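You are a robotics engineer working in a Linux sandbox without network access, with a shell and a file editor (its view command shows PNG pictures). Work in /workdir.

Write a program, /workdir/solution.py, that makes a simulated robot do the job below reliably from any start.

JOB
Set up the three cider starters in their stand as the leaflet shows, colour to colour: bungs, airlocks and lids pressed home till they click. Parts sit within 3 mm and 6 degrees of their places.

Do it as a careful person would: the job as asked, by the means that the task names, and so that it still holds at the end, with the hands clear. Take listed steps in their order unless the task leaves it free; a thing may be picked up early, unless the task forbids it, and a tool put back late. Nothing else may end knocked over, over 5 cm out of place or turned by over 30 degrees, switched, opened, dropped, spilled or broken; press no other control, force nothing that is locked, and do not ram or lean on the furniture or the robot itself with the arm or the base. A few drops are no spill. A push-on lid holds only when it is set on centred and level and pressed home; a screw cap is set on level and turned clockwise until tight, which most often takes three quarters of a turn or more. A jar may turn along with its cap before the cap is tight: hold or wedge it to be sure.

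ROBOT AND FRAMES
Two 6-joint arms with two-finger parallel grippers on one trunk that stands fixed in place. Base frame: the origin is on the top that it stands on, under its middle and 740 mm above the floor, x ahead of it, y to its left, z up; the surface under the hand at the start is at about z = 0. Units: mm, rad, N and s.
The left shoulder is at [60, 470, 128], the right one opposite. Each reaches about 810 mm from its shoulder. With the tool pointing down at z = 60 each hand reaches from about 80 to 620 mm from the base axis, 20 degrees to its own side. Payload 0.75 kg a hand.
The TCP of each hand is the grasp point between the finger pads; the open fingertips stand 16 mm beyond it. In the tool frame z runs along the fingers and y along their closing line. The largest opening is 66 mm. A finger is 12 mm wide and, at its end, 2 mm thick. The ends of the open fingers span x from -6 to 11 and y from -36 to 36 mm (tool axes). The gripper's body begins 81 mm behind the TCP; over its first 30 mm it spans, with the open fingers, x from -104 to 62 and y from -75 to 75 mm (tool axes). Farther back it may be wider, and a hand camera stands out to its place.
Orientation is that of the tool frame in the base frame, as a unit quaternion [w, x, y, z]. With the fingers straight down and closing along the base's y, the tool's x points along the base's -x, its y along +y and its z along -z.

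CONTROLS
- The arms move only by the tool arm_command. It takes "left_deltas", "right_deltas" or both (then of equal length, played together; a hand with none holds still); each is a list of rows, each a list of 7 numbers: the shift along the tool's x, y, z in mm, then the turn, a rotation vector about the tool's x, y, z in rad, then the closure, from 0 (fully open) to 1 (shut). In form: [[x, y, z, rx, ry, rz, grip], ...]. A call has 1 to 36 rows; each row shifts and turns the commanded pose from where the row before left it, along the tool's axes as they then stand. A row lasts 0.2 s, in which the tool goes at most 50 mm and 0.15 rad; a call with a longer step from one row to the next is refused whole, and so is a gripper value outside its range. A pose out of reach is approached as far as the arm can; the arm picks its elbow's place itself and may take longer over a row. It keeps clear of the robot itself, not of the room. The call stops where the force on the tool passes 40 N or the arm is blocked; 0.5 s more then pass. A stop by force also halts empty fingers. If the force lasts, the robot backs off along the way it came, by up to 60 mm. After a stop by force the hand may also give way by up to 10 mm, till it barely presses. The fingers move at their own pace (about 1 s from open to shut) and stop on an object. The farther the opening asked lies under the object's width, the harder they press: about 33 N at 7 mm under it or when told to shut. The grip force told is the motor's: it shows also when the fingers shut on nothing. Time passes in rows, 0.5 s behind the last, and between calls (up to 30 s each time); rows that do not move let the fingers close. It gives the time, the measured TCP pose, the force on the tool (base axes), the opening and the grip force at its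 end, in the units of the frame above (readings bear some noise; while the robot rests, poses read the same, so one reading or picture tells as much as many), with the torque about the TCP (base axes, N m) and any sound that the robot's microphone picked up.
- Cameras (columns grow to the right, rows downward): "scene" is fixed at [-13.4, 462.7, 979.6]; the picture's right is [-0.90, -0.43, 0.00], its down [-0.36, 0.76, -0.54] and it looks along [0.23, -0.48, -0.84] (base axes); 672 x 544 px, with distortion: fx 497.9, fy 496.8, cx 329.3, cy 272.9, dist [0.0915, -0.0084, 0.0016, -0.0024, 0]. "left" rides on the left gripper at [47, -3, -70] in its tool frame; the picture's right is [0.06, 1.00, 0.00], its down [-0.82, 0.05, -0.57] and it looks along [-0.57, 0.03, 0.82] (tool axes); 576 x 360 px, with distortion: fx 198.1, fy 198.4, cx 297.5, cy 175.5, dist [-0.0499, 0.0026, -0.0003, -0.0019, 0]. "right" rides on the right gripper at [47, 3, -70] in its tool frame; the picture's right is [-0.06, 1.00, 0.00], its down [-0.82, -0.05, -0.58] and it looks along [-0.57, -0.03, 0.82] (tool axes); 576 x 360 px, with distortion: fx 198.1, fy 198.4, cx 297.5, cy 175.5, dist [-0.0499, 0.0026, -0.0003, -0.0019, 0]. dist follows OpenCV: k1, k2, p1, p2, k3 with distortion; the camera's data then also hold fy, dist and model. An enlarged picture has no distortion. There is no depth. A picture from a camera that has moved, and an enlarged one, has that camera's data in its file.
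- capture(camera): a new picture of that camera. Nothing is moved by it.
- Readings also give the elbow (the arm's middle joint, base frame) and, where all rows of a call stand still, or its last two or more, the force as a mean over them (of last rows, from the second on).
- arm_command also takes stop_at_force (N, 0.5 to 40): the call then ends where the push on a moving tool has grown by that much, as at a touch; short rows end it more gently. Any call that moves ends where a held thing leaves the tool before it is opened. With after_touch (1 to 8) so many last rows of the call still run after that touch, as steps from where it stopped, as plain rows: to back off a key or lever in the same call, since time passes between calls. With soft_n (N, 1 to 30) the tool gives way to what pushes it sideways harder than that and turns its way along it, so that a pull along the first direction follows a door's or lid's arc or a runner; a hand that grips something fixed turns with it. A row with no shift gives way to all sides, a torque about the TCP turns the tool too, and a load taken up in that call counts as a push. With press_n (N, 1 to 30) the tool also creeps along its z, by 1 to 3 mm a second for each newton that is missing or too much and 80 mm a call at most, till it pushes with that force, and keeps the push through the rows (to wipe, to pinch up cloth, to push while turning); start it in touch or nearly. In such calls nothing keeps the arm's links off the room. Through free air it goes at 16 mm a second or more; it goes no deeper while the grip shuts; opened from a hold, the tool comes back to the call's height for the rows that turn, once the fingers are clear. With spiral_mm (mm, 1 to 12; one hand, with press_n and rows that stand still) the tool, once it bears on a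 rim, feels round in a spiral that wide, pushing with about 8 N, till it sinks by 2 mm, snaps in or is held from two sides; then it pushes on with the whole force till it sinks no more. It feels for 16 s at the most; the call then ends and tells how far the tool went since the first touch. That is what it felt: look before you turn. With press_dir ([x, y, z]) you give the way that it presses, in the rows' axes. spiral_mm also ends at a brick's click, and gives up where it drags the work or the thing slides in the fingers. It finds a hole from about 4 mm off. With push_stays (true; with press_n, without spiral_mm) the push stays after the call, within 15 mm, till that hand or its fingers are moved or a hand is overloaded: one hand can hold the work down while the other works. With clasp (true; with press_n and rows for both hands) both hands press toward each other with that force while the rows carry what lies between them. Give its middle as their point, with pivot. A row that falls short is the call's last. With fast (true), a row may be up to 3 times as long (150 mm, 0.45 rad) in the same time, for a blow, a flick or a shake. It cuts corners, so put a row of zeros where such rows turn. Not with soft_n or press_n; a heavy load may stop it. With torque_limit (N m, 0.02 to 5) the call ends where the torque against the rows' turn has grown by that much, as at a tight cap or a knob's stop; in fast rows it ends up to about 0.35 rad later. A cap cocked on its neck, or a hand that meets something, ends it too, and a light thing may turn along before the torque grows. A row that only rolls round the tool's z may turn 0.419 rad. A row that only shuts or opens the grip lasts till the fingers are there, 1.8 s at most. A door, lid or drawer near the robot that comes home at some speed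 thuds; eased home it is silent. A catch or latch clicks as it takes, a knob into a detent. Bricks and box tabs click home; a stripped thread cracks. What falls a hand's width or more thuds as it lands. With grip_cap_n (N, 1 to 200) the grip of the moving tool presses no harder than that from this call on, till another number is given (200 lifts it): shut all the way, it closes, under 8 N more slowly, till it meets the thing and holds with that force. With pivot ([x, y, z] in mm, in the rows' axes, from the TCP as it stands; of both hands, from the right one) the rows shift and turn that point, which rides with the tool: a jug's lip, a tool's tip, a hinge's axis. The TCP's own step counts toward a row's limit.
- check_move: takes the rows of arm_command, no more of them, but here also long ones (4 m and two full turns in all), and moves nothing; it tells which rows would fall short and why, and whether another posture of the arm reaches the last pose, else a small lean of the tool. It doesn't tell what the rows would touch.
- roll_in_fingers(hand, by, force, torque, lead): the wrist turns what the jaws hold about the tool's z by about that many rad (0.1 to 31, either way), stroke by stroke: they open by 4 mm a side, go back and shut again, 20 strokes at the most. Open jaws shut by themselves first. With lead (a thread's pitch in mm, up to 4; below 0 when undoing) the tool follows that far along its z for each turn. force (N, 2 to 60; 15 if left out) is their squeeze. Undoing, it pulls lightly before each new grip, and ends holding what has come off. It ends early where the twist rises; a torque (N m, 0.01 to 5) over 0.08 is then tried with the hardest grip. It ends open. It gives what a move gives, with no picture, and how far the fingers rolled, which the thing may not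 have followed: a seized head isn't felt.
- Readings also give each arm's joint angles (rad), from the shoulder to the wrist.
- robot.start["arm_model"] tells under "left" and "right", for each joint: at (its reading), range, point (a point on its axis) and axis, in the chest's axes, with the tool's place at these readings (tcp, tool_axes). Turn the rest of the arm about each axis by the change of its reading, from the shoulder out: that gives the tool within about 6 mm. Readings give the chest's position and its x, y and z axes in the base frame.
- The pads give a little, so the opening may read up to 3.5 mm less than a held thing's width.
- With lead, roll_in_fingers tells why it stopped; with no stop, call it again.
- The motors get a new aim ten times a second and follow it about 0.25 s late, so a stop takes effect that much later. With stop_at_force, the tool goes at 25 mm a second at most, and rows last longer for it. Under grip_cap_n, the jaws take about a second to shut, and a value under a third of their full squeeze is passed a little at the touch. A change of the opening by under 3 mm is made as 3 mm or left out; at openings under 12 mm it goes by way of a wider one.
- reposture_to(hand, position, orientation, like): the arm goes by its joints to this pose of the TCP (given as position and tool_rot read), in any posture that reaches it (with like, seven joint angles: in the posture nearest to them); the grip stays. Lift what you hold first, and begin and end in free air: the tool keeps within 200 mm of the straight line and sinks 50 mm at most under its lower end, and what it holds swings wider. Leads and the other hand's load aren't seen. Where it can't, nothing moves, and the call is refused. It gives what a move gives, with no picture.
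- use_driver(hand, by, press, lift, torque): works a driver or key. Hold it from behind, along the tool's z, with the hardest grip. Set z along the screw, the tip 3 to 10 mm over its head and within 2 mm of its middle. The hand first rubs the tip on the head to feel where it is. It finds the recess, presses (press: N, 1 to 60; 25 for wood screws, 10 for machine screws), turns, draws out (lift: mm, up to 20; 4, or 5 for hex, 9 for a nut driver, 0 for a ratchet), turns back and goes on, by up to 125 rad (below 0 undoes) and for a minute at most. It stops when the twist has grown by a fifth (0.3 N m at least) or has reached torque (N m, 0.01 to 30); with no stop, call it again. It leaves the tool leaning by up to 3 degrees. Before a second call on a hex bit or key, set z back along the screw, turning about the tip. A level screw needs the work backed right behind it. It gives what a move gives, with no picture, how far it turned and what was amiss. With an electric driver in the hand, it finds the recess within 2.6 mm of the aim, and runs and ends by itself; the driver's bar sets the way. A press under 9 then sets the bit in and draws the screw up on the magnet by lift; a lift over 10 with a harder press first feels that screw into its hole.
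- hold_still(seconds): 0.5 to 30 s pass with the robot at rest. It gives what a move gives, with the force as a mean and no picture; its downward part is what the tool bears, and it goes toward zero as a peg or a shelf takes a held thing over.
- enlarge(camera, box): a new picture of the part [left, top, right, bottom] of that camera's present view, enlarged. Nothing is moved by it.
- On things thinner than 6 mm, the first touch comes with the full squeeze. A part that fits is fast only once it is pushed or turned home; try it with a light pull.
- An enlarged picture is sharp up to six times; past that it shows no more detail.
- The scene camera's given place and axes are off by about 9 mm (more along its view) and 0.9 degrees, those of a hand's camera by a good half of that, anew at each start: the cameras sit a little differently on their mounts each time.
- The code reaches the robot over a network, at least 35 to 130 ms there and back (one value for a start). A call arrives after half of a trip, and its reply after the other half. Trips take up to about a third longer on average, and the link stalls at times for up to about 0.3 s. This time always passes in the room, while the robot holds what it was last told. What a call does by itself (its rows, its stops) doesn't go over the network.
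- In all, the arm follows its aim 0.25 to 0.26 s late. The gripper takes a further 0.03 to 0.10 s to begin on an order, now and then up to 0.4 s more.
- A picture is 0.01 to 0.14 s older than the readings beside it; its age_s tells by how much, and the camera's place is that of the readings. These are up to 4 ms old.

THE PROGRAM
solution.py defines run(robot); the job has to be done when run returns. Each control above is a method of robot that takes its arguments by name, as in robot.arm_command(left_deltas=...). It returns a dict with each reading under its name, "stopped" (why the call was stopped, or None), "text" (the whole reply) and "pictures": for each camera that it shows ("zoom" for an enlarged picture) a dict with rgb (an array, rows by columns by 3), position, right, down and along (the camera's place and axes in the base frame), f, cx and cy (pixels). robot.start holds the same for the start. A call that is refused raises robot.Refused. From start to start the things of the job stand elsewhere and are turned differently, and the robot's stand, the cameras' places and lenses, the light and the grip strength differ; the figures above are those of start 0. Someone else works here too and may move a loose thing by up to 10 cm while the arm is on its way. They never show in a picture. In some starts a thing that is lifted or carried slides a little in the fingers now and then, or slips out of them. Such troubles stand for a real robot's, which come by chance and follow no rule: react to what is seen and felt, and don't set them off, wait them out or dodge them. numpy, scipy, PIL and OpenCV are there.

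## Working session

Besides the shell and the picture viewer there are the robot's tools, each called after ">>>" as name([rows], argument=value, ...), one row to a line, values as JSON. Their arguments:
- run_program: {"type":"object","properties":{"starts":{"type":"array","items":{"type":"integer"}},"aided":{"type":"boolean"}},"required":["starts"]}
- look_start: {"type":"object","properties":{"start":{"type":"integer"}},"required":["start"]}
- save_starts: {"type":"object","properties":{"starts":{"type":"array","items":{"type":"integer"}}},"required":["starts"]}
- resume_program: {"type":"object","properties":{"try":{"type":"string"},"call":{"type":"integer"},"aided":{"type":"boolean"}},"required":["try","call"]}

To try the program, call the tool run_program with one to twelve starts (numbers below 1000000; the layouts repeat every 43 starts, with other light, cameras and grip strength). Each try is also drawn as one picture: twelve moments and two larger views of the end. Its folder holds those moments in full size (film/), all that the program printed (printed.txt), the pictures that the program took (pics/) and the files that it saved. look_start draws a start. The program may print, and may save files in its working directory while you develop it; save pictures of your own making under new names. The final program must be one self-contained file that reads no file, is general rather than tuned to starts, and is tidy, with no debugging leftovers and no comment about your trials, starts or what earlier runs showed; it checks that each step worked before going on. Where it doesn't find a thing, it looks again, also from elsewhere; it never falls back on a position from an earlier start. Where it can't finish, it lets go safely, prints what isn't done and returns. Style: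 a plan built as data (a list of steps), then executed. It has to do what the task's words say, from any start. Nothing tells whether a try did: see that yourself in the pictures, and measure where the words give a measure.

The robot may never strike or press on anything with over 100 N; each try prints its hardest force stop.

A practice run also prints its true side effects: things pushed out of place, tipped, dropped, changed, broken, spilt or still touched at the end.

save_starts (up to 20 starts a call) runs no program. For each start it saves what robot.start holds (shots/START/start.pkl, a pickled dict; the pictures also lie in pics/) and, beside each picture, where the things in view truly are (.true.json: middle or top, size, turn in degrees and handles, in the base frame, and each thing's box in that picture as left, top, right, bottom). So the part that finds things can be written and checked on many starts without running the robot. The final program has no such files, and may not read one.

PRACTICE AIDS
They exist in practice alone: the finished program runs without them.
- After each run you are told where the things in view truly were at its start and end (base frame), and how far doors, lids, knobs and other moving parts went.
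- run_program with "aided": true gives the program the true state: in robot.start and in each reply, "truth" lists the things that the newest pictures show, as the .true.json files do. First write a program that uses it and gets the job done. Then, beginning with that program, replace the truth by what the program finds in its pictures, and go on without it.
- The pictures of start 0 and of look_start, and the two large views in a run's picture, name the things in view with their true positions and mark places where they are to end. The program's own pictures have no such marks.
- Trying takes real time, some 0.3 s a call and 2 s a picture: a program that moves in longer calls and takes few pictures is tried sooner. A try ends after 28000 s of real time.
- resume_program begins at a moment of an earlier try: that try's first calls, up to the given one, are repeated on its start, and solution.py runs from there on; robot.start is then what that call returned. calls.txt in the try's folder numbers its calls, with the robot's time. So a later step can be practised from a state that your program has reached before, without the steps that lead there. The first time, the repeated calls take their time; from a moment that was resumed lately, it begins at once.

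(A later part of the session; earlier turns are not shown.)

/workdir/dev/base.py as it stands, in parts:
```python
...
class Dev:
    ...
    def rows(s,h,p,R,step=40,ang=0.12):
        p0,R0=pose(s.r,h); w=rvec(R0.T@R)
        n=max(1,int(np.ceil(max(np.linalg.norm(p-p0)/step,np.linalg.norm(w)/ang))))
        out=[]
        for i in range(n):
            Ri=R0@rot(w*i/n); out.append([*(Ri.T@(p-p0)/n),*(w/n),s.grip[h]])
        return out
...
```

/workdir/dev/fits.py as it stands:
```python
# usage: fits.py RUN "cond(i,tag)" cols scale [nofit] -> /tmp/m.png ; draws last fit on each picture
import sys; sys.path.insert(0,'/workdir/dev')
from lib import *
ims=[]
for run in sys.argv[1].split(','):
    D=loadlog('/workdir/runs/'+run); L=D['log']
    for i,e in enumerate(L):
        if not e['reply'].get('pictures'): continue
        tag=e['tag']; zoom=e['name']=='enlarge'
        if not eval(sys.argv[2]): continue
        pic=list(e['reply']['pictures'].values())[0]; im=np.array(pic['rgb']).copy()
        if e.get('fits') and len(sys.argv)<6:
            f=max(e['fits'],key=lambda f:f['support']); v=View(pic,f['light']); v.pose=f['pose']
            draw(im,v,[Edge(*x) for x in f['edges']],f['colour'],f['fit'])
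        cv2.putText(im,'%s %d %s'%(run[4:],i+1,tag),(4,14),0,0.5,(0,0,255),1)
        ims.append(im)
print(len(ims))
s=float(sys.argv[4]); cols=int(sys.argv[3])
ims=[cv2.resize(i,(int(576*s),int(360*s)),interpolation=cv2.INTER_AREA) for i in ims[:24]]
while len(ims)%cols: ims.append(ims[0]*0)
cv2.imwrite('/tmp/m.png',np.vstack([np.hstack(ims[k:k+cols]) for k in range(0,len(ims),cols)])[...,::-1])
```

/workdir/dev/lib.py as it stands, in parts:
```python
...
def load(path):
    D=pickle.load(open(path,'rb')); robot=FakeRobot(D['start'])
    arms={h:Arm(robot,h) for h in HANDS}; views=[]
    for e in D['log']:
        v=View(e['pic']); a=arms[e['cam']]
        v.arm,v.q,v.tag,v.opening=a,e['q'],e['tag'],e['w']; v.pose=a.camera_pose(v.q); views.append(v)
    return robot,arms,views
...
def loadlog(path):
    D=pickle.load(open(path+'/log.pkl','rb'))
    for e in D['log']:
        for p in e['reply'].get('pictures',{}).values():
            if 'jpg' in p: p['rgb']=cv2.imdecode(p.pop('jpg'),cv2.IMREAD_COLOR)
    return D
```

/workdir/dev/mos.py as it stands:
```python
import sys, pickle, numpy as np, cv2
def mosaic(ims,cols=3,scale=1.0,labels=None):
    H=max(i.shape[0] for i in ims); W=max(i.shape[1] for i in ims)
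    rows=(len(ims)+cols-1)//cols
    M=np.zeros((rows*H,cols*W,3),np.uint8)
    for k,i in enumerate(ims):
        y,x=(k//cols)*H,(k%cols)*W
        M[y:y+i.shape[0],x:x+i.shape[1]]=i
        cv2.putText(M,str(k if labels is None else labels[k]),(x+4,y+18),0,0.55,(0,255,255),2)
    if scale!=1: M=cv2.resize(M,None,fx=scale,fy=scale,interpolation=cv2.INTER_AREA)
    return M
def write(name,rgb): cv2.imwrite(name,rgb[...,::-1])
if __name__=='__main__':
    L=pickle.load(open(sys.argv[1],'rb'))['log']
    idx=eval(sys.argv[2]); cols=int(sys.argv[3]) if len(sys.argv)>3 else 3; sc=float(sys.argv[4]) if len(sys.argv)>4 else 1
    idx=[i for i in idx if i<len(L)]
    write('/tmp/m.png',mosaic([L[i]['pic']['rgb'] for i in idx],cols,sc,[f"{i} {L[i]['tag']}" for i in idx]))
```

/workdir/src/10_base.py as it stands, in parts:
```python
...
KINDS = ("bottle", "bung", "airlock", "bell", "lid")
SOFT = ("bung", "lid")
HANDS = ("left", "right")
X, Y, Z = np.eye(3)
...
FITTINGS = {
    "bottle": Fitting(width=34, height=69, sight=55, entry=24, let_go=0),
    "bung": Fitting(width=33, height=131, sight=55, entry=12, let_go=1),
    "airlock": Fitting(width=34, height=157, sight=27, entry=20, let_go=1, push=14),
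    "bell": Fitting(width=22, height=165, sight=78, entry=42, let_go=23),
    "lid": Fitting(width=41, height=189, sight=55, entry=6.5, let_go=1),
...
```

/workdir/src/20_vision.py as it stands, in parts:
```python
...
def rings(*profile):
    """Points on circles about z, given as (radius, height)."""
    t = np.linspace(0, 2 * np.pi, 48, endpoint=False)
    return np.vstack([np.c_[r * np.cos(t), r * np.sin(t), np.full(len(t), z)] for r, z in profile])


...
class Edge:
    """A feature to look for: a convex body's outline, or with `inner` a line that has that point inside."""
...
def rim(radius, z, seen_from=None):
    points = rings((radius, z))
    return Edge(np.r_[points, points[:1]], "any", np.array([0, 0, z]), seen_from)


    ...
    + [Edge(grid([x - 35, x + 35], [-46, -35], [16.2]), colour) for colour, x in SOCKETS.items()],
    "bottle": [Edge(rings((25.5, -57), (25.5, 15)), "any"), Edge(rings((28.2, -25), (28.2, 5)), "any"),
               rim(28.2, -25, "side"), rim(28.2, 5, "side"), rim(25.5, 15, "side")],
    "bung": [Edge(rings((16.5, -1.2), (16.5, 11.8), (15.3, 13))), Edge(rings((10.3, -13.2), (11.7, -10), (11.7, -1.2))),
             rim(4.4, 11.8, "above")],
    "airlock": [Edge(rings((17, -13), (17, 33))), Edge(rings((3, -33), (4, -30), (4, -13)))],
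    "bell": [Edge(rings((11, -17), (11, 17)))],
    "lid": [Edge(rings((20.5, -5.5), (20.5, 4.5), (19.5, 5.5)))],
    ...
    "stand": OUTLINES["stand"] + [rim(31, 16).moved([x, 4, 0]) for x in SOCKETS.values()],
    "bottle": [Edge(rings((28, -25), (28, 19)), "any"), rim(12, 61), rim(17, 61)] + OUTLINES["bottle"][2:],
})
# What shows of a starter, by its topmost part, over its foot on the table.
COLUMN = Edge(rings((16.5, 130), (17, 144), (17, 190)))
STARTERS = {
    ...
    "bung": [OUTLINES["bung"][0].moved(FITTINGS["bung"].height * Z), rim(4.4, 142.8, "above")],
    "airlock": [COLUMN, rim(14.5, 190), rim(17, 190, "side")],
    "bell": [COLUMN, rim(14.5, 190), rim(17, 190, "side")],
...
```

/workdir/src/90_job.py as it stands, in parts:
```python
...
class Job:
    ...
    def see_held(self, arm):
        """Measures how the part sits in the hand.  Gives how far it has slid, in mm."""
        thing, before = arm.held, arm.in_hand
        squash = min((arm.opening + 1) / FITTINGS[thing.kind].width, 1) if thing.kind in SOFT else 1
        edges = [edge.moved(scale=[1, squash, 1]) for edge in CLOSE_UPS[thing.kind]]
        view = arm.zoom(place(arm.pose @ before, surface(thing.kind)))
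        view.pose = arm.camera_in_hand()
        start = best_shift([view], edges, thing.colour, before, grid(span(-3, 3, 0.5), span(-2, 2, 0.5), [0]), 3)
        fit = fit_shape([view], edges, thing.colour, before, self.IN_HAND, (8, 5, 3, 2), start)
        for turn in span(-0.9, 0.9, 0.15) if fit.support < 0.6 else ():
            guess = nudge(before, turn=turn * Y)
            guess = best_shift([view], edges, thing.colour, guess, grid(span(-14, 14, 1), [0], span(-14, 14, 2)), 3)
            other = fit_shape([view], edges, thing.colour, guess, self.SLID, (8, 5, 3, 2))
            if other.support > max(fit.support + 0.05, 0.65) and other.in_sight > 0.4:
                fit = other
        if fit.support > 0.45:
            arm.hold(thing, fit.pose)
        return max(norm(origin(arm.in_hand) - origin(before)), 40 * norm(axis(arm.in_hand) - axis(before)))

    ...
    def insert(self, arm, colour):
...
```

View /tmp/m.png

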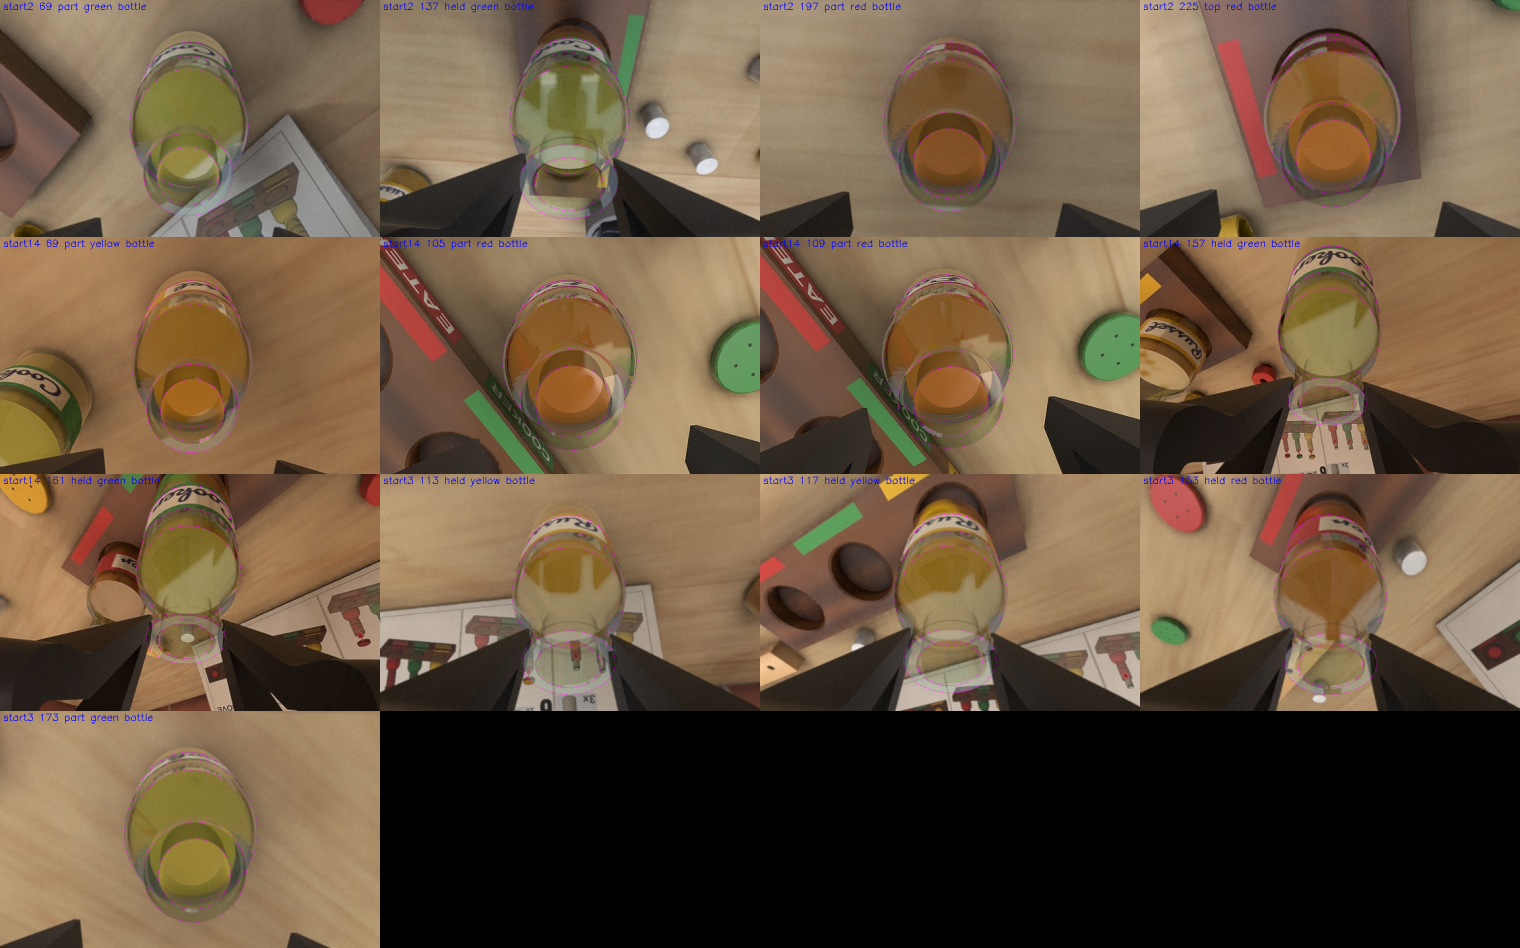

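```bash
cd /workdir && cat > dev/sub.py <<'EOF'
def sub(path,a,b,n=1):
    path='/workdir/'+(path if '/' in path else [f for f in ('src/'+x for x in __import__('os').listdir('/workdir/src')) if path in f][0])
    s=open(path).read(); assert s.count(a)>=1,(path,a); open(path,'w').write(s.replace(a,b) if n==0 else s.replace(a,b,n))
EOF
python3 - <<'EOF'
exec(open('/workdir/dev/sub.py').read())
sub('vision','''rings((25.5, -57), (25.5, 15))''','''rings((26, -57), (26, 16.5))''')
sub('vision','''rim(28.2, 5, "side"), rim(25.5, 15, "side")''','''rim(28.2, 4.5, "side"), rim(26, 16.5, "side")''')
sub('vision','''rim(12, 61), rim(17, 61)''','''rim(12, 60), rim(17, 61)''')
sub('vision','''Edge(rings((17, -13), (17, 33))), Edge(rings((3, -33), (4, -30), (4, -13)))''','''Edge(rings((16.8, -13.1), (16.8, 33))), Edge(rings((2.9, -33), (4, -30), (4, -13.1)))''')
sub('vision','''Edge(rings((11, -17), (11, 17)))''','''Edge(rings((10.9, -16.9), (10.9, 16), (9.8, 16.9)))''')
sub('vision','''COLUMN = Edge(rings((16.5, 130), (17, 144), (17, 190)))''','''COLUMN = Edge(rings((16.5, 130), (16.8, 144), (16.8, 190)))''')
sub('vision','''rim(14.5, 190), rim(17, 190, "side")''','''rim(14.3, 190), rim(16.8, 190, "side")''',0)
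sub('base','SOFT = ("bung", "lid")\n','')
sub('base','width=34, height=157','width=33.6, height=157')
sub('job','''squash = min((arm.opening + 1) / FITTINGS[thing.kind].width, 1) if thing.kind in SOFT else 1''','''squash = 1 if thing.kind == "bottle" else min((arm.opening + 1) / FITTINGS[thing.kind].width, 1)''')
EOF
cut -c1-190 runs/019_start0/trace.txt | grep -v "descend\|sink" | head -40;  python3 dev/fits.py 019_start0 "tag=='stand' and not zoom and e.get('fits')" 3 0.9
```

```text
  64 t  82 PICK red bottle red True
  68 t 119   at left [ 93. 294. 178.] q [-1.68 -0.18  2.09  0.3   1.85 -2.63] miss [-1.4 -3.4  0.5]
  70 t 119   see_part red bottle sup 0.57/0.57 moved [ 0.7  2.1 -0.3] est-true [1.1 2.  0.1] tilt 0/0 true [ 89. 295.  61.]
  74 t 122   see_part red bottle sup 0.59/0.59 moved [-0.4 -0.1 -0.3] est-true [ 0.6  1.9 -0.2] tilt 0/0 true [ 89. 295.  61.]
  81 t 128   see_held red bottle sup 0.58/0.58 w 32.9 dG [ 0.2 -0.1 -0.8] [-0.  0.  0.] est-true [0.  0.8 0.3] tilt 1/0 true [ 87. 298. 113.]
  81 t 128 PUT red bottle red True left lean 38
  84 t 144   at left [ 140. -191.  181.] q [-1.44  0.78  0.67 -0.07  1.07  0.25] miss [ 2.2 -0.  -1.6]
  86 t 144   see_held red bottle sup 0.61/0.61 w 32.9 dG [-0.1 -0.   0.4] [ 0.  1. -0.] est-true [0.4 0.  0. ] tilt 1/1 true [ 132. -192.  122.]
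  87 t 144   see_stand sup 0.00/0.00 lost
  87 t 144 RECOVER the stand is not where it was
  89 t 146 SEARCH stand
  92 t 161   at left [261.  79. 278.] q [-0.86  0.38  1.01 -0.59  1.9  -1.09] miss [ 1.4  1.4 -1.7]
  93 t 161 PUT red bottle red True left lean 39
  96 t 175   at left [ 135. -190.  182.] q [-1.39  0.83  0.58 -0.27  1.16  0.58] miss [-2.6  0.6 -0.7]
  98 t 175   see_held red bottle sup 0.30/0.63 w 32.9 dG [0. 0. 0.] [0. 0. 0.] est-true [ 3.9 12.6 -1.5] tilt 1/16 true [ 124. -204.  124.]
  99 t 175   see_stand sup 0.00/0.00 lost
  99 t 175 RECOVER the stand is not where it was
 101 t 177 SEARCH stand
 102 t 192     !! left stopped in row 4 (left hand): the force on the tool passed its limit at 40 N (the readings are from after the stop); the commanded pose is now the measured one None F 
 105 t 232   at left [368. 213. 275.] q [-0.94  0.01  1.49  0.49  1.48 -1.08] miss [-4.5 -2.8 -7. ]
 108 t 239   at left [430. 269. 282.] q [-0.71  0.19  1.21  0.44  1.71 -1.35] miss [1.4 0.5 2.8]
 112 t 264   at left [272. 381. 310.] q [-0.53 -0.63  1.91  0.15  1.5  -0.85] miss [-0.9  1.3 -1.4]
 115 t 272   at left [300. 396. 290.] q [-0.67 -0.44  1.87  0.47  1.64 -1.69] miss [ 0.9 -0.6  0.1]
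 116 t 272 RECOVER the stand is nowhere to be seen
 118 t 278 SEARCH stand
 121 t 301   at left [ 55. 181. 226.] q [-1.55 -0.38  2.   -0.04  1.29 -1.97] miss [ 3.3  0.5 -4.3]
 122 t 301 PUT red bottle red True left lean 39
 124 t 314   at left [ 138. -190.  180.] q [-1.5   0.76  0.72  0.16  1.03 -0.14] miss [ 0.4 -0.2 -2.8]
 126 t 314   see_held red bottle sup 0.28/0.60 w 32.9 dG [0. 0. 0.] [0. 0. 0.] est-true [-3.4 12.7 -0.6] tilt 1/16 true [ 134. -204.  121.]
 127 t 314   see_stand sup 0.61/0.61 est-true [-1.9  2.3 -0.3] tilt 0/0 true [ 218. -155.   16.]
 134 t 325     STIR 2 off [ 0.6  1.1 23. ]
 136 t 330     STIR 3.5 off [-0.2  1.6 22.9]
 137 t 331 RECOVER the red bottle does not go in
 141 t 335 PUT red bottle red True left lean 39
 143 t 339   at left [ 138. -189.  183.] q [-1.38  0.81  0.61 -0.28  1.14  0.59] miss [1.5 0.3 0.9]
 145 t 339   see_held red bottle sup 0.44/0.61 w 32.5 dG [0. 0. 0.] [0. 0. 0.] est-true [ 1.   7.  -0.1] tilt 0/8 true [ 130. -198.  124.]
 146 t 339   see_stand sup 0.00/0.00 lost
 146 t 339 RECOVER the stand is not where it was
 148 t 341 SEARCH stand
 149 t 363     !! left stopped in row 4 (left hand): the force on the tool passed its limit at 40 N (the readings are from after the stop); the commanded pose is now the measured one None F 
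6
```

View /tmp/m.png

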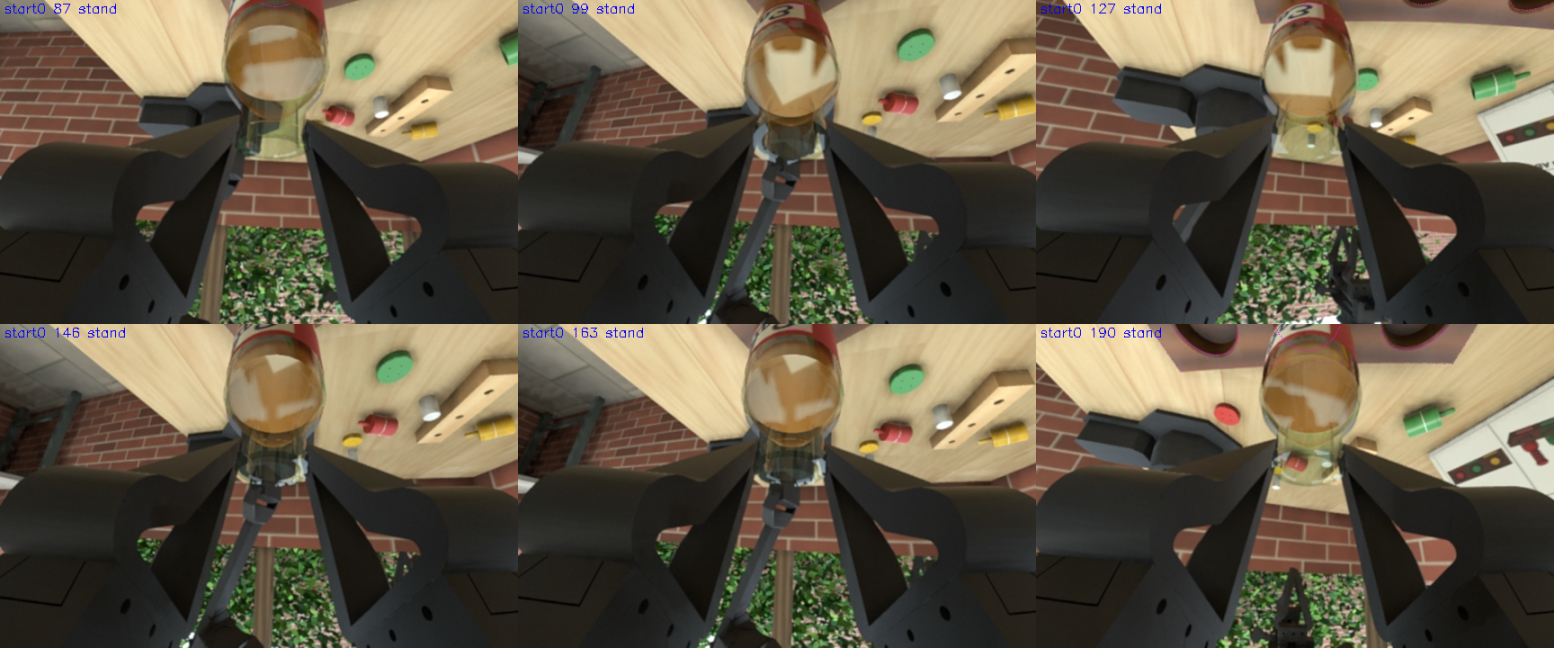

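```bash
cd /workdir && cat > dev/calls.py <<'EOF'
import sys; sys.path.insert(0,'/workdir/dev')
from lib import *
D=loadlog('/workdir/runs/'+sys.argv[1]); L=D['log']; pat=sys.argv[3] if len(sys.argv)>3 else None
for i in eval(sys.argv[2]):
    e=L[i-1]; r=e['reply']
    if e['name']!='arm_command': print(i,e['name']); continue
    h='left' if 'left_deltas' in e['args'] else 'right'; rows=np.array(e['args'][h+'_deltas'])
    print(i,h[0],len(rows),'t',r['t'],r[h+'_position'],'q',np.array(r[h+'_joint angles'])[[0,1,3,4,5,6]].round(2),'w',r[h+'_gripper_width'],'F',r[h+'_force'],(r['stopped'] or '')[:22],r.get('heard') or '',[(t['centre'],t['tilt']) for t in r.get('truth') or [] if pat and pat in t['name']])
    if len(sys.argv)>4: print(rows[:8].round(2))
EOF
python3 dev/calls.py 019_start0 "list(range(88,105))+[148,149]" "red starter"; python3 dev/calls.py 019_start0 "[102]" red x | tail -8; python3 dev/calls.py 019_start5 "[363,364,365]"; tail -3 runs/019_start5/trace.txt
```

```text
88 l 1 t 145.5 [136.2, -193.7, 175.6] q [ 1.44  0.78  0.66  0.07  1.07 -0.25] w 32.9 F [-3.2, 22.0, -7.9]   [([132.0, -192.0, 122.0], 1)]
89 r 1 t 146.3 [298.9, -430.9, 247.8] q [ 0.26 -0.38  1.89 -0.12  1.65 -0.  ] w 66.0 F [2.2, 0.2, 0.1]   [([132.0, -192.0, 122.0], 1)]
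90 l 29 t 153.7 [269.4, 83.5, 275.4] q [ 0.84  0.09  1.42  0.53  1.41 -0.59] w 32.9 F [-7.4, 8.2, -9.9]   [([244.0, 89.0, 227.0], 23)]
91 l 28 t 159.8 [258.6, 77.3, 272.6] q [0.86 0.38 1.01 0.59 1.9  1.08] w 32.9 F [-11.2, 12.1, -13.0]   [([206.0, 60.0, 250.0], 58)]
92 l 1 t 160.6 [258.7, 77.2, 272.6] q [0.86 0.38 1.01 0.59 1.9  1.09] w 32.9 F [-7.9, 9.4, -9.0]   [([206.0, 60.0, 250.0], 58)]
93 capture
94 l 20 t 169.5 [223.7, -70.2, 213.9] q [1.13 0.62 0.77 0.43 1.53 0.23] w 32.9 F [-8.0, 17.8, -9.2]   [([185.0, -74.0, 172.0], 34)]
95 l 19 t 173.8 [132.0, -191.8, 175.1] q [ 1.39  0.82  0.58  0.27  1.16 -0.58] w 32.9 F [-4.0, 24.3, -8.4]   [([124.0, -204.0, 124.0], 16)]
96 l 1 t 174.6 [131.8, -192.2, 175.0] q [ 1.39  0.83  0.58  0.27  1.16 -0.58] w 32.9 F [-3.8, 23.6, -7.4]   [([124.0, -204.0, 124.0], 16)]
97 capture
98 enlarge
99 capture
100 l 1 t 176.1 [131.9, -192.5, 175.1] q [ 1.39  0.83  0.58  0.27  1.16 -0.58] w 32.9 F [-3.1, 20.7, -6.9]   [([124.0, -205.0, 124.0], 16)]
101 r 1 t 176.8 [298.5, -431.1, 248.6] q [ 0.26 -0.38  1.89 -0.12  1.65 -0.  ] w 66.0 F [1.5, 0.7, 0.4]   [([124.0, -205.0, 124.0], 16)]
102 l 23 t 191.9 [160.8, -178.6, 150.7] q [ 1.34  0.83  0.64  0.28  1.18 -0.61] w 32.9 F [-3.1, 13.0, -6.1] stopped in row 4 (left  [([153.0, -187.0, 98.0], 13)]
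103 l 20 t 226.4 [309.3, -52.0, 219.0] q [ 1.21  0.51  0.95 -0.26  1.27  0.43] w 32.9 F [6.2, -18.2, 0.1]   [([305.0, -55.0, 162.0], 6)]
104 l 19 t 230.8 [367.4, 209.2, 276.4] q [ 0.94  0.01  1.49 -0.49  1.48  1.08] w 32.9 F [7.3, -9.5, 0.7]   [([364.0, 208.0, 216.0], 5)]
148 r 1 t 341.0 [298.1, -431.4, 248.5] q [ 0.26 -0.38  1.89 -0.12  1.65 -0.  ] w 66.0 F [-0.6, -0.5, -0.4]   [([130.0, -198.0, 124.0], 8)]
149 l 35 t 363.3 [162.4, -176.0, 155.2] q [ 1.34  0.8   0.69  0.29  1.15 -0.63] w 32.5 F [-5.1, 20.4, -8.9] stopped in row 4 (left  [([157.0, -179.0, 102.0], 5)]
[[ -0.47  14.85 -30.36  -0.02  -0.01  -0.01   1.  ]
 [  6.63  12.01 -13.23  -0.01   0.01  -0.01   1.  ]
 [  6.99  11.56 -13.21  -0.01   0.01  -0.01   1.  ]
 [  7.34  11.11 -13.17  -0.01   0.01  -0.01   1.  ]
 [  7.68  10.65 -13.12  -0.01   0.01  -0.01   1.  ]
 [  8.01  10.18 -13.05  -0.01   0.01  -0.01   1.  ]
 [  8.32   9.7  -12.97  -0.01   0.01  -0.01   1.  ]
 [  8.62   9.22 -12.86  -0.01   0.01  -0.01   1.  ]]
363 r 1 t 444.4 [381.9, -12.1, 216.2] q [ 0.94  0.44  1.04  0.05  1.25 -0.12] w 18.4 F [-10.1, -11.9, -5.7]   []
364 enlarge
365 r 1 t 454.2 [383.0, -11.6, 216.5] q [ 0.94  0.44  1.04  0.05  1.25 -0.12] w 50.4 F [-1.3, -2.0, -0.5]   []
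 359 t 440     sink 1.0 push 10 off [-0.  -1.2 -0.4] [-0.3  0.  -0.1] Fz 18.3 snap
 364 t 444   see_starter red bung sup 0.96/0.96 moved [-0.5 -0.8 -1. ] est-true [-0.9 -0.4  1.7] tilt 0/0 true [378.  -9. 131.]
 364 t 444 PICK yellow airlock yellow True
```

```bash
cd /workdir && awk '/PICK green airlock/{f=1} f{print} /RECOVER/{if(f)n++} n==2{exit}' runs/019_start1/trace.txt | cut -c1-150; awk '/PICK red airlock/{f=1} f{print} /RECOVER/{if(f)n++} n==1{exit}' runs/019_start1/trace.txt | cut -c1-150 | tail -42; python3 dev/fits.py 019_start1 "zoom and 'green airlock' in tag and i<480" 4 0.66
```

```text
 429 t 499 PICK green airlock green True
 432 t 506   at right [ 196. -387.   80.] q [-0.05 -0.32  2.56  0.49  1.32  0.7 ] miss [ 1.4 -0.9  5. ]
 434 t 506   see_part green airlock sup 0.93/0.93 moved [ 1.6 -0.5  0. ] est-true [ 1.4 -0.5  0. ] tilt 90/90 true [ 189. -378.   17.]
 439 t 510     descend 28 miss [-0.9 -0.5 13.3] [-0.2  0.2 -0.5]
 441 t 511   see_part green airlock sup 0.96/0.96 moved [-0.2 -0.   0. ] est-true [ 1.2 -0.6  0.1] tilt 90/90 true [ 189. -378.   17.]
 447 t 516     descend 0 miss [-1.2 -0.  40.9] [-0.3  0.4 -0.4]
 449 t 518 RECOVER the fingers missed the green airlock
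 453 t 522 PICK green airlock green True
 456 t 525   at right [ 196. -386.   77.] q [ 0.09 -0.42  2.58  0.41  1.23  0.87] miss [-0.1  0.3  1.9]
 458 t 525   see_part green airlock sup 0.94/0.94 moved [-0.1  0.1 -0.1] est-true [ 1.1 -0.5 -0.1] tilt 90/90 true [ 189. -378.   17.]
 463 t 529     descend 28 miss [ 0.7 -0.5 13.5] [-0.2  0.2 -0.1]
 465 t 530   see_part green airlock sup 0.96/0.96 moved [0.  0.1 0.2] est-true [ 1.2 -0.4  0.2] tilt 90/90 true [ 189. -378.   17.]
 471 t 535     descend 0 miss [ 0.1 -0.5 40.8] [-0.2  0.3  0.1]
 473 t 537 RECOVER the fingers missed the green airlock
 577 t 676 PICK red airlock red True
 580 t 684   at right [ 336. -425.   76.] q [ 0.4   0.05  2.11 -0.33  1.3  -0.72] miss [-0.5  0.   0.3]
 582 t 684   see_part red airlock sup 0.97/0.97 moved [ 0.5  0.8 -0.5] est-true [ 0.4  0.9 -0.5] tilt 90/90 true [ 333. -428.   17.]
 583 t 685     descend 28 miss [-0.1 -0.5  0.6] [-0.1  0.2 -0. ]
 585 t 686   see_part red airlock sup 0.94/0.94 moved [ 0.2 -0.2  0.1] est-true [ 0.6  0.7 -0.3] tilt 90/90 true [ 333. -428.   17.]
 587 t 688     descend 0 miss [0.5 0.1 0.2] [-0.  -0.   0.1]
 592 t 692   see_held red airlock sup 0.93/0.93 w 32.4 dG [-0.1  0.2  0.5] [ 0.  0. -0.] est-true [ 1.7  1.2 -0.8] tilt 90/90 true [ 332. -429.   71.]
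 592 t 692 PUT red airlock red True right lean 65
 595 t 702   at right [402. 170. 217.] q [ 1.18  0.79  0.75 -0.63  0.61  0.71] miss [-0.4 -0.6 -1.5]
 597 t 702   see_held red airlock sup 0.80/0.80 w 32.4 dG [ 0.4 -0.1 -0.7] [-0. -0.  0.] est-true [ 0.8 -0.3 -0.9] tilt 1/0 true [397. 175. 212.]
 600 t 705     descend 27 miss [-0.3 -0.4 -0.8] [-0.1 -0.2 -0.1]
 602 t 706   see_starter red bung sup 0.88/0.88 moved [-1.1 -1.3 -1.3] est-true [-0.3 -1.4 -0.1] tilt 0/0 true [398. 176. 131.]
 603 t 707     descend 23 miss [ 0.5  0.1 -0.9] [ 0.1  0.  -0.4]
 604 t 708     sink 6.0 push 2 off [-0.4  0.6 13.5] [-0.   0.4  0.1] Fz 3.4 
 605 t 709     sink 6.0 push 2 off [-0.6  0.1  1.4] [-0.2  0.8 -0.1] Fz 4.0 
 606 t 709     sink 1.4 push 0 off [-1.   0.6  1.3] [-0.2  0.6  0.2] Fz 4.2 
 607 t 710     sink 1.0 push 4 off [1.  0.4 0.3] [0.2 0.3 0.4] Fz 11.0 
 608 t 711     sink 1.0 push 7 off [ 1.  -0.5  0.3] [ 0.6  0.9 -0.1] Fz 13.4 
 609 t 712     sink 1.0 push 10 off [ 0.5 -2.   0.5] [ 0.9  2.1 -0.6] Fz 17.9 
 610 t 713     sink 1.0 push 14 off [ 0.2 -3.3  0.3] [ 1.4  3.5 -1.1] Fz 21.1 
 611 t 715     !! right None snap F [3.2, 8.8, 5.8] w 32.6
 615 t 719   see_starter red airlock sup 0.60/0.60 moved [ 3.4  1.8 -0.9] est-true [ 3.   0.3 -1. ] tilt 0/0 true [398. 176. 157.]
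 615 t 719 PRESS red airlock
 619 t 729   at left [408. 169. 235.] q [-0.72  0.22  1.28  0.04  1.49  0.14] miss [ 0.3 -2.3 -3.1]
 620 t 729   see_starter red airlock sup 0.69/0.69 moved [-2.4 -0.5  1.8] est-true [ 0.6 -0.2  0.8] tilt 0/0 true [398. 176. 157.]
 623 t 732     descend 1 miss [-0.5 -0.7  1.2] [-0.3  0.1 -0.1]
 625 t 734     sink 1.7 push 0 off [-0.  -0.8  1.6] [-0.3 -0.1 -0.1] Fz 14.3 
 626 t 735     sink 1.0 push 4 off [-0.4 -0.9  1.7] [-0.3 -0.3  0. ] Fz 9.9 
 627 t 736     sink 1.0 push 7 off [-0.3 -0.5  1.6] [-0.4 -0.1  0. ] Fz 19.1 
 628 t 737     sink 1.0 push 10 off [-0.5 -0.3  1.5] [-0.4 -0.1  0. ] Fz 20.4 
 629 t 738     sink 1.0 push 14 off [-0.5 -0.3  1.5] [-0.4 -0.1  0. ] Fz 20.6 
 630 t 738     sink 1.0 push 18 off [-0.6 -0.3  1.6] [-0.4 -0.1  0.2] Fz 23.5 
 631 t 739     sink 1.0 push 21 off [-0.9 -0.1  1.4] [-0.4  0.1  0.2] Fz 27.8 
 632 t 740     sink 1.0 push 24 off [-1.2  0.   1.5] [-0.7  0.3  0.2] Fz 30.1 
 633 t 741     sink 1.0 push 28 off [-2.1  1.  -0.3] [-0.3  0.5  0.3] Fz 32.1 
 634 t 742     sink 1.0 push 32 off [-3.5  2.1 -2.6] [-0.2  0.8  0.4] Fz 31.9 
 635 t 743     sink 1.0 push 35 off [-4.9  2.8 -5.7] [0.2 1.3 0.2] Fz 32.9 
 640 t 747   see_starter red airlock sup 0.70/0.70 moved [-0.3 -0.4 -0.1] est-true [ 0.3 -0.6  0.8] tilt 0/0 true [398. 176. 157.]
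 640 t 747 RECOVER the red airlock does not click
4
```

View /tmp/m.png

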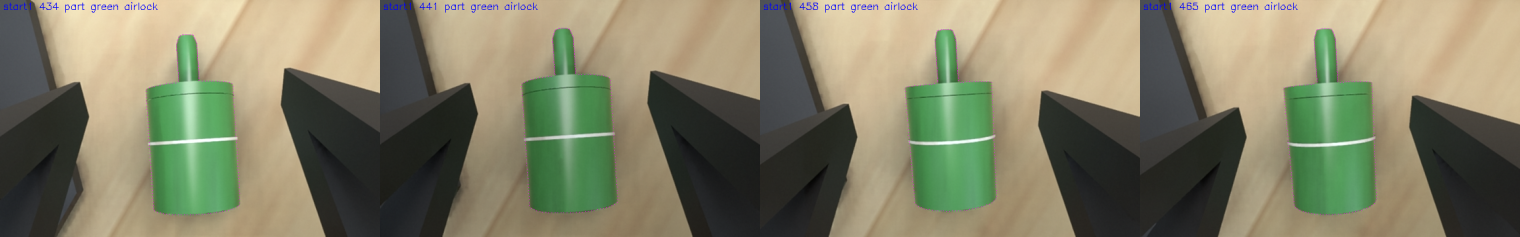

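```bash
cd /workdir && python3 - <<'EOF'
import sys; sys.path.insert(0,'/workdir/dev')
from lib import *
D=loadlog('runs/019_start1'); L=D['log']
for i in (435,442,447): print(L[i-1]['reply']['text'][:700]); print([k for k in L[i-1]['reply']]); print()
import collections
C=collections.Counter()
for s in (0,1,2,3,5,14):
    for i,e in enumerate(pickle.load(open('runs/019_start%d/log.pkl'%s,'rb'))['log']):
        if e['name']=='arm_command':
            for l in e['reply']['text'].split('\n'):
                k=l.split(':')[0]
                if not k.startswith(('left_','right_','chest','t','left ','right ')) or 'short' in l: C[s,__import__('re').sub(r'[-\d.]+','#',l)[:150]]+=1
for k,v in C.most_common(20): print(v,k)
EOF
```

```text
t: 507.1
left_position: [295.6, 430.8, 252.6]
left_tool_rot: [-0.01, 0.127, 0.991, 0.034]
left_force: [0.3, -0.6, 0.4]
left_moment: [-0.04, 0.03, -0.03]
left_gripper_width: 18.2
left_finger_force: 0.0
left_joint angles: [0.22, -0.377, 0.0, 1.871, -0.066, 1.674, -0.042]
left_elbow: [6.2, 481.9, 429.2]
right_position: [193.3, -384.0, 63.1]
right_tool_rot: [-0.269, 0.448, 0.841, 0.139]
right_force: [0.7, -1.2, 5.3]
right_moment: [-0.01, 0.23, 0.12]
right_gripper_width: 50.0
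right_finger_force: 0.0
right_joint angles: [-0.045, -0.255, 0.0, 2.588, 0.506, 1.253, 0.661]
right_elbow: [42.0, -469.1, 433.1]
right hand out of reach, approached as far as the arm can: row 2 (row 2: the arm would meet the
['stopped', 'text', 't', 'left_position', 'left_tool_rot', 'left_force', 'left_moment', 'left_gripper_width', 'left_finger_force', 'left_joint angles', 'left_elbow', 'right_position', 'right_tool_rot', 'right_force', 'right_moment', 'right_gripper_width', 'right_finger_force', 'right_joint angles', 'right_elbow', 'right hand out of reach, approached as far as the arm can', "right joints allow a turn about the tool's z of", 'chest position', 'chest axes', 'truth', 'pictures']

t: 511.9
left_position: [295.6, 430.8, 252.6]
left_tool_rot: [-0.01, 0.127, 0.991, 0.034]
left_force: [1.0, 0.8, 1.1]
left_moment: [-0.01, 0.0, -0.02]
left_gripper_width: 18.2
left_finger_force: 0.0
left_joint angles: [0.22, -0.377, 0.0, 1.871, -0.066, 1.674, -0.042]
left_elbow: [6.2, 481.9, 429.2]
right_position: [192.1, -383.7, 61.3]
right_tool_rot: [-0.27, 0.448, 0.841, 0.139]
right_force: [-0.2, -0.7, 3.9]
right_moment: [0.01, 0.18, 0.05]
right_gripper_width: 50.0
right_finger_force: 0.0
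right_joint angles: [-0.044, -0.251, 0.0, 2.594, 0.508, 1.248, 0.66]
right_elbow: [43.0, -469.1, 433.0]
right hand out of reach, approached as far as the arm can: row 1 (row 1: the arm would meet the rob
['stopped', 'text', 't', 'left_position', 'left_tool_rot', 'left_force', 'left_moment', 'left_gripper_width', 'left_finger_force', 'left_joint angles', 'left_elbow', 'right_position', 'right_tool_rot', 'right_force', 'right_moment', 'right_gripper_width', 'right_finger_force', 'right_joint angles', 'right_elbow', 'right hand out of reach, approached as far as the arm can', "right joints allow a turn about the tool's z of", 'chest position', 'chest axes', 'truth', 'pictures']

t: 515.7
left_position: [295.6, 430.8, 252.6]
left_tool_rot: [-0.01, 0.127, 0.991, 0.034]
left_force: [0.5, 0.1, -0.3]
left_moment: [-0.01, -0.02, 0.02]
left_gripper_width: 18.2
left_finger_force: 0.1
left_joint angles: [0.22, -0.377, 0.0, 1.871, -0.066, 1.674, -0.042]
left_elbow: [6.2, 481.9, 429.2]
right_position: [191.8, -383.6, 61.1]
right_tool_rot: [-0.271, 0.448, 0.841, 0.138]
right_force: [-0.2, -0.1, 2.4]
right_moment: [-0.02, 0.14, 0.07]
right_gripper_width: 50.0
right_finger_force: 0.0
right_joint angles: [-0.044, -0.25, 0.0, 2.594, 0.508, 1.248, 0.66]
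right_elbow: [44.1, -469.0, 433.0]
right hand out of reach, approached as far as the arm can: row 1 (row 1: the arm would meet the 
['stopped', 'text', 't', 'left_position', 'left_tool_rot', 'left_force', 'left_moment', 'left_gripper_width', 'left_finger_force', 'left_joint angles', 'left_elbow', 'right_position', 'right_tool_rot', 'right_force', 'right_moment', 'right_gripper_width', 'right_finger_force', 'right_joint angles', 'right_elbow', 'right hand out of reach, approached as far as the arm can', "right joints allow a turn about the tool's z of", 'chest position', 'chest axes', 'truth', 'pictures']

94 (0, 'stops so far: #, the hardest at # N')
66 (1, "right hand out of reach, approached as far as the arm can: row # (row #: the arm would meet the robot's body; short by # mm and # rad)")
54 (1, 'stops so far: #, the hardest at # N')
54 (14, 'stops so far: #, the hardest at # N')
9 (2, 'heard: snap')
9 (3, 'heard: snap')
9 (14, 'heard: snap')
5 (1, 'heard: snap')
3 (5, 'heard: snap')
2 (0, 'stopped in row # (left hand): the force on the tool passed its limit at # N (the readings are from after the stop); the commanded pose is now the meas')
1 (1, 'stopped in row # (left hand): the force on the tool passed its limit at # N (the readings are from after the stop); the commanded pose is now the meas')
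1 (14, 'stopped in row # (right hand): the force on the tool passed its limit at # N (the readings are from after the stop); the commanded pose is now the mea')
```

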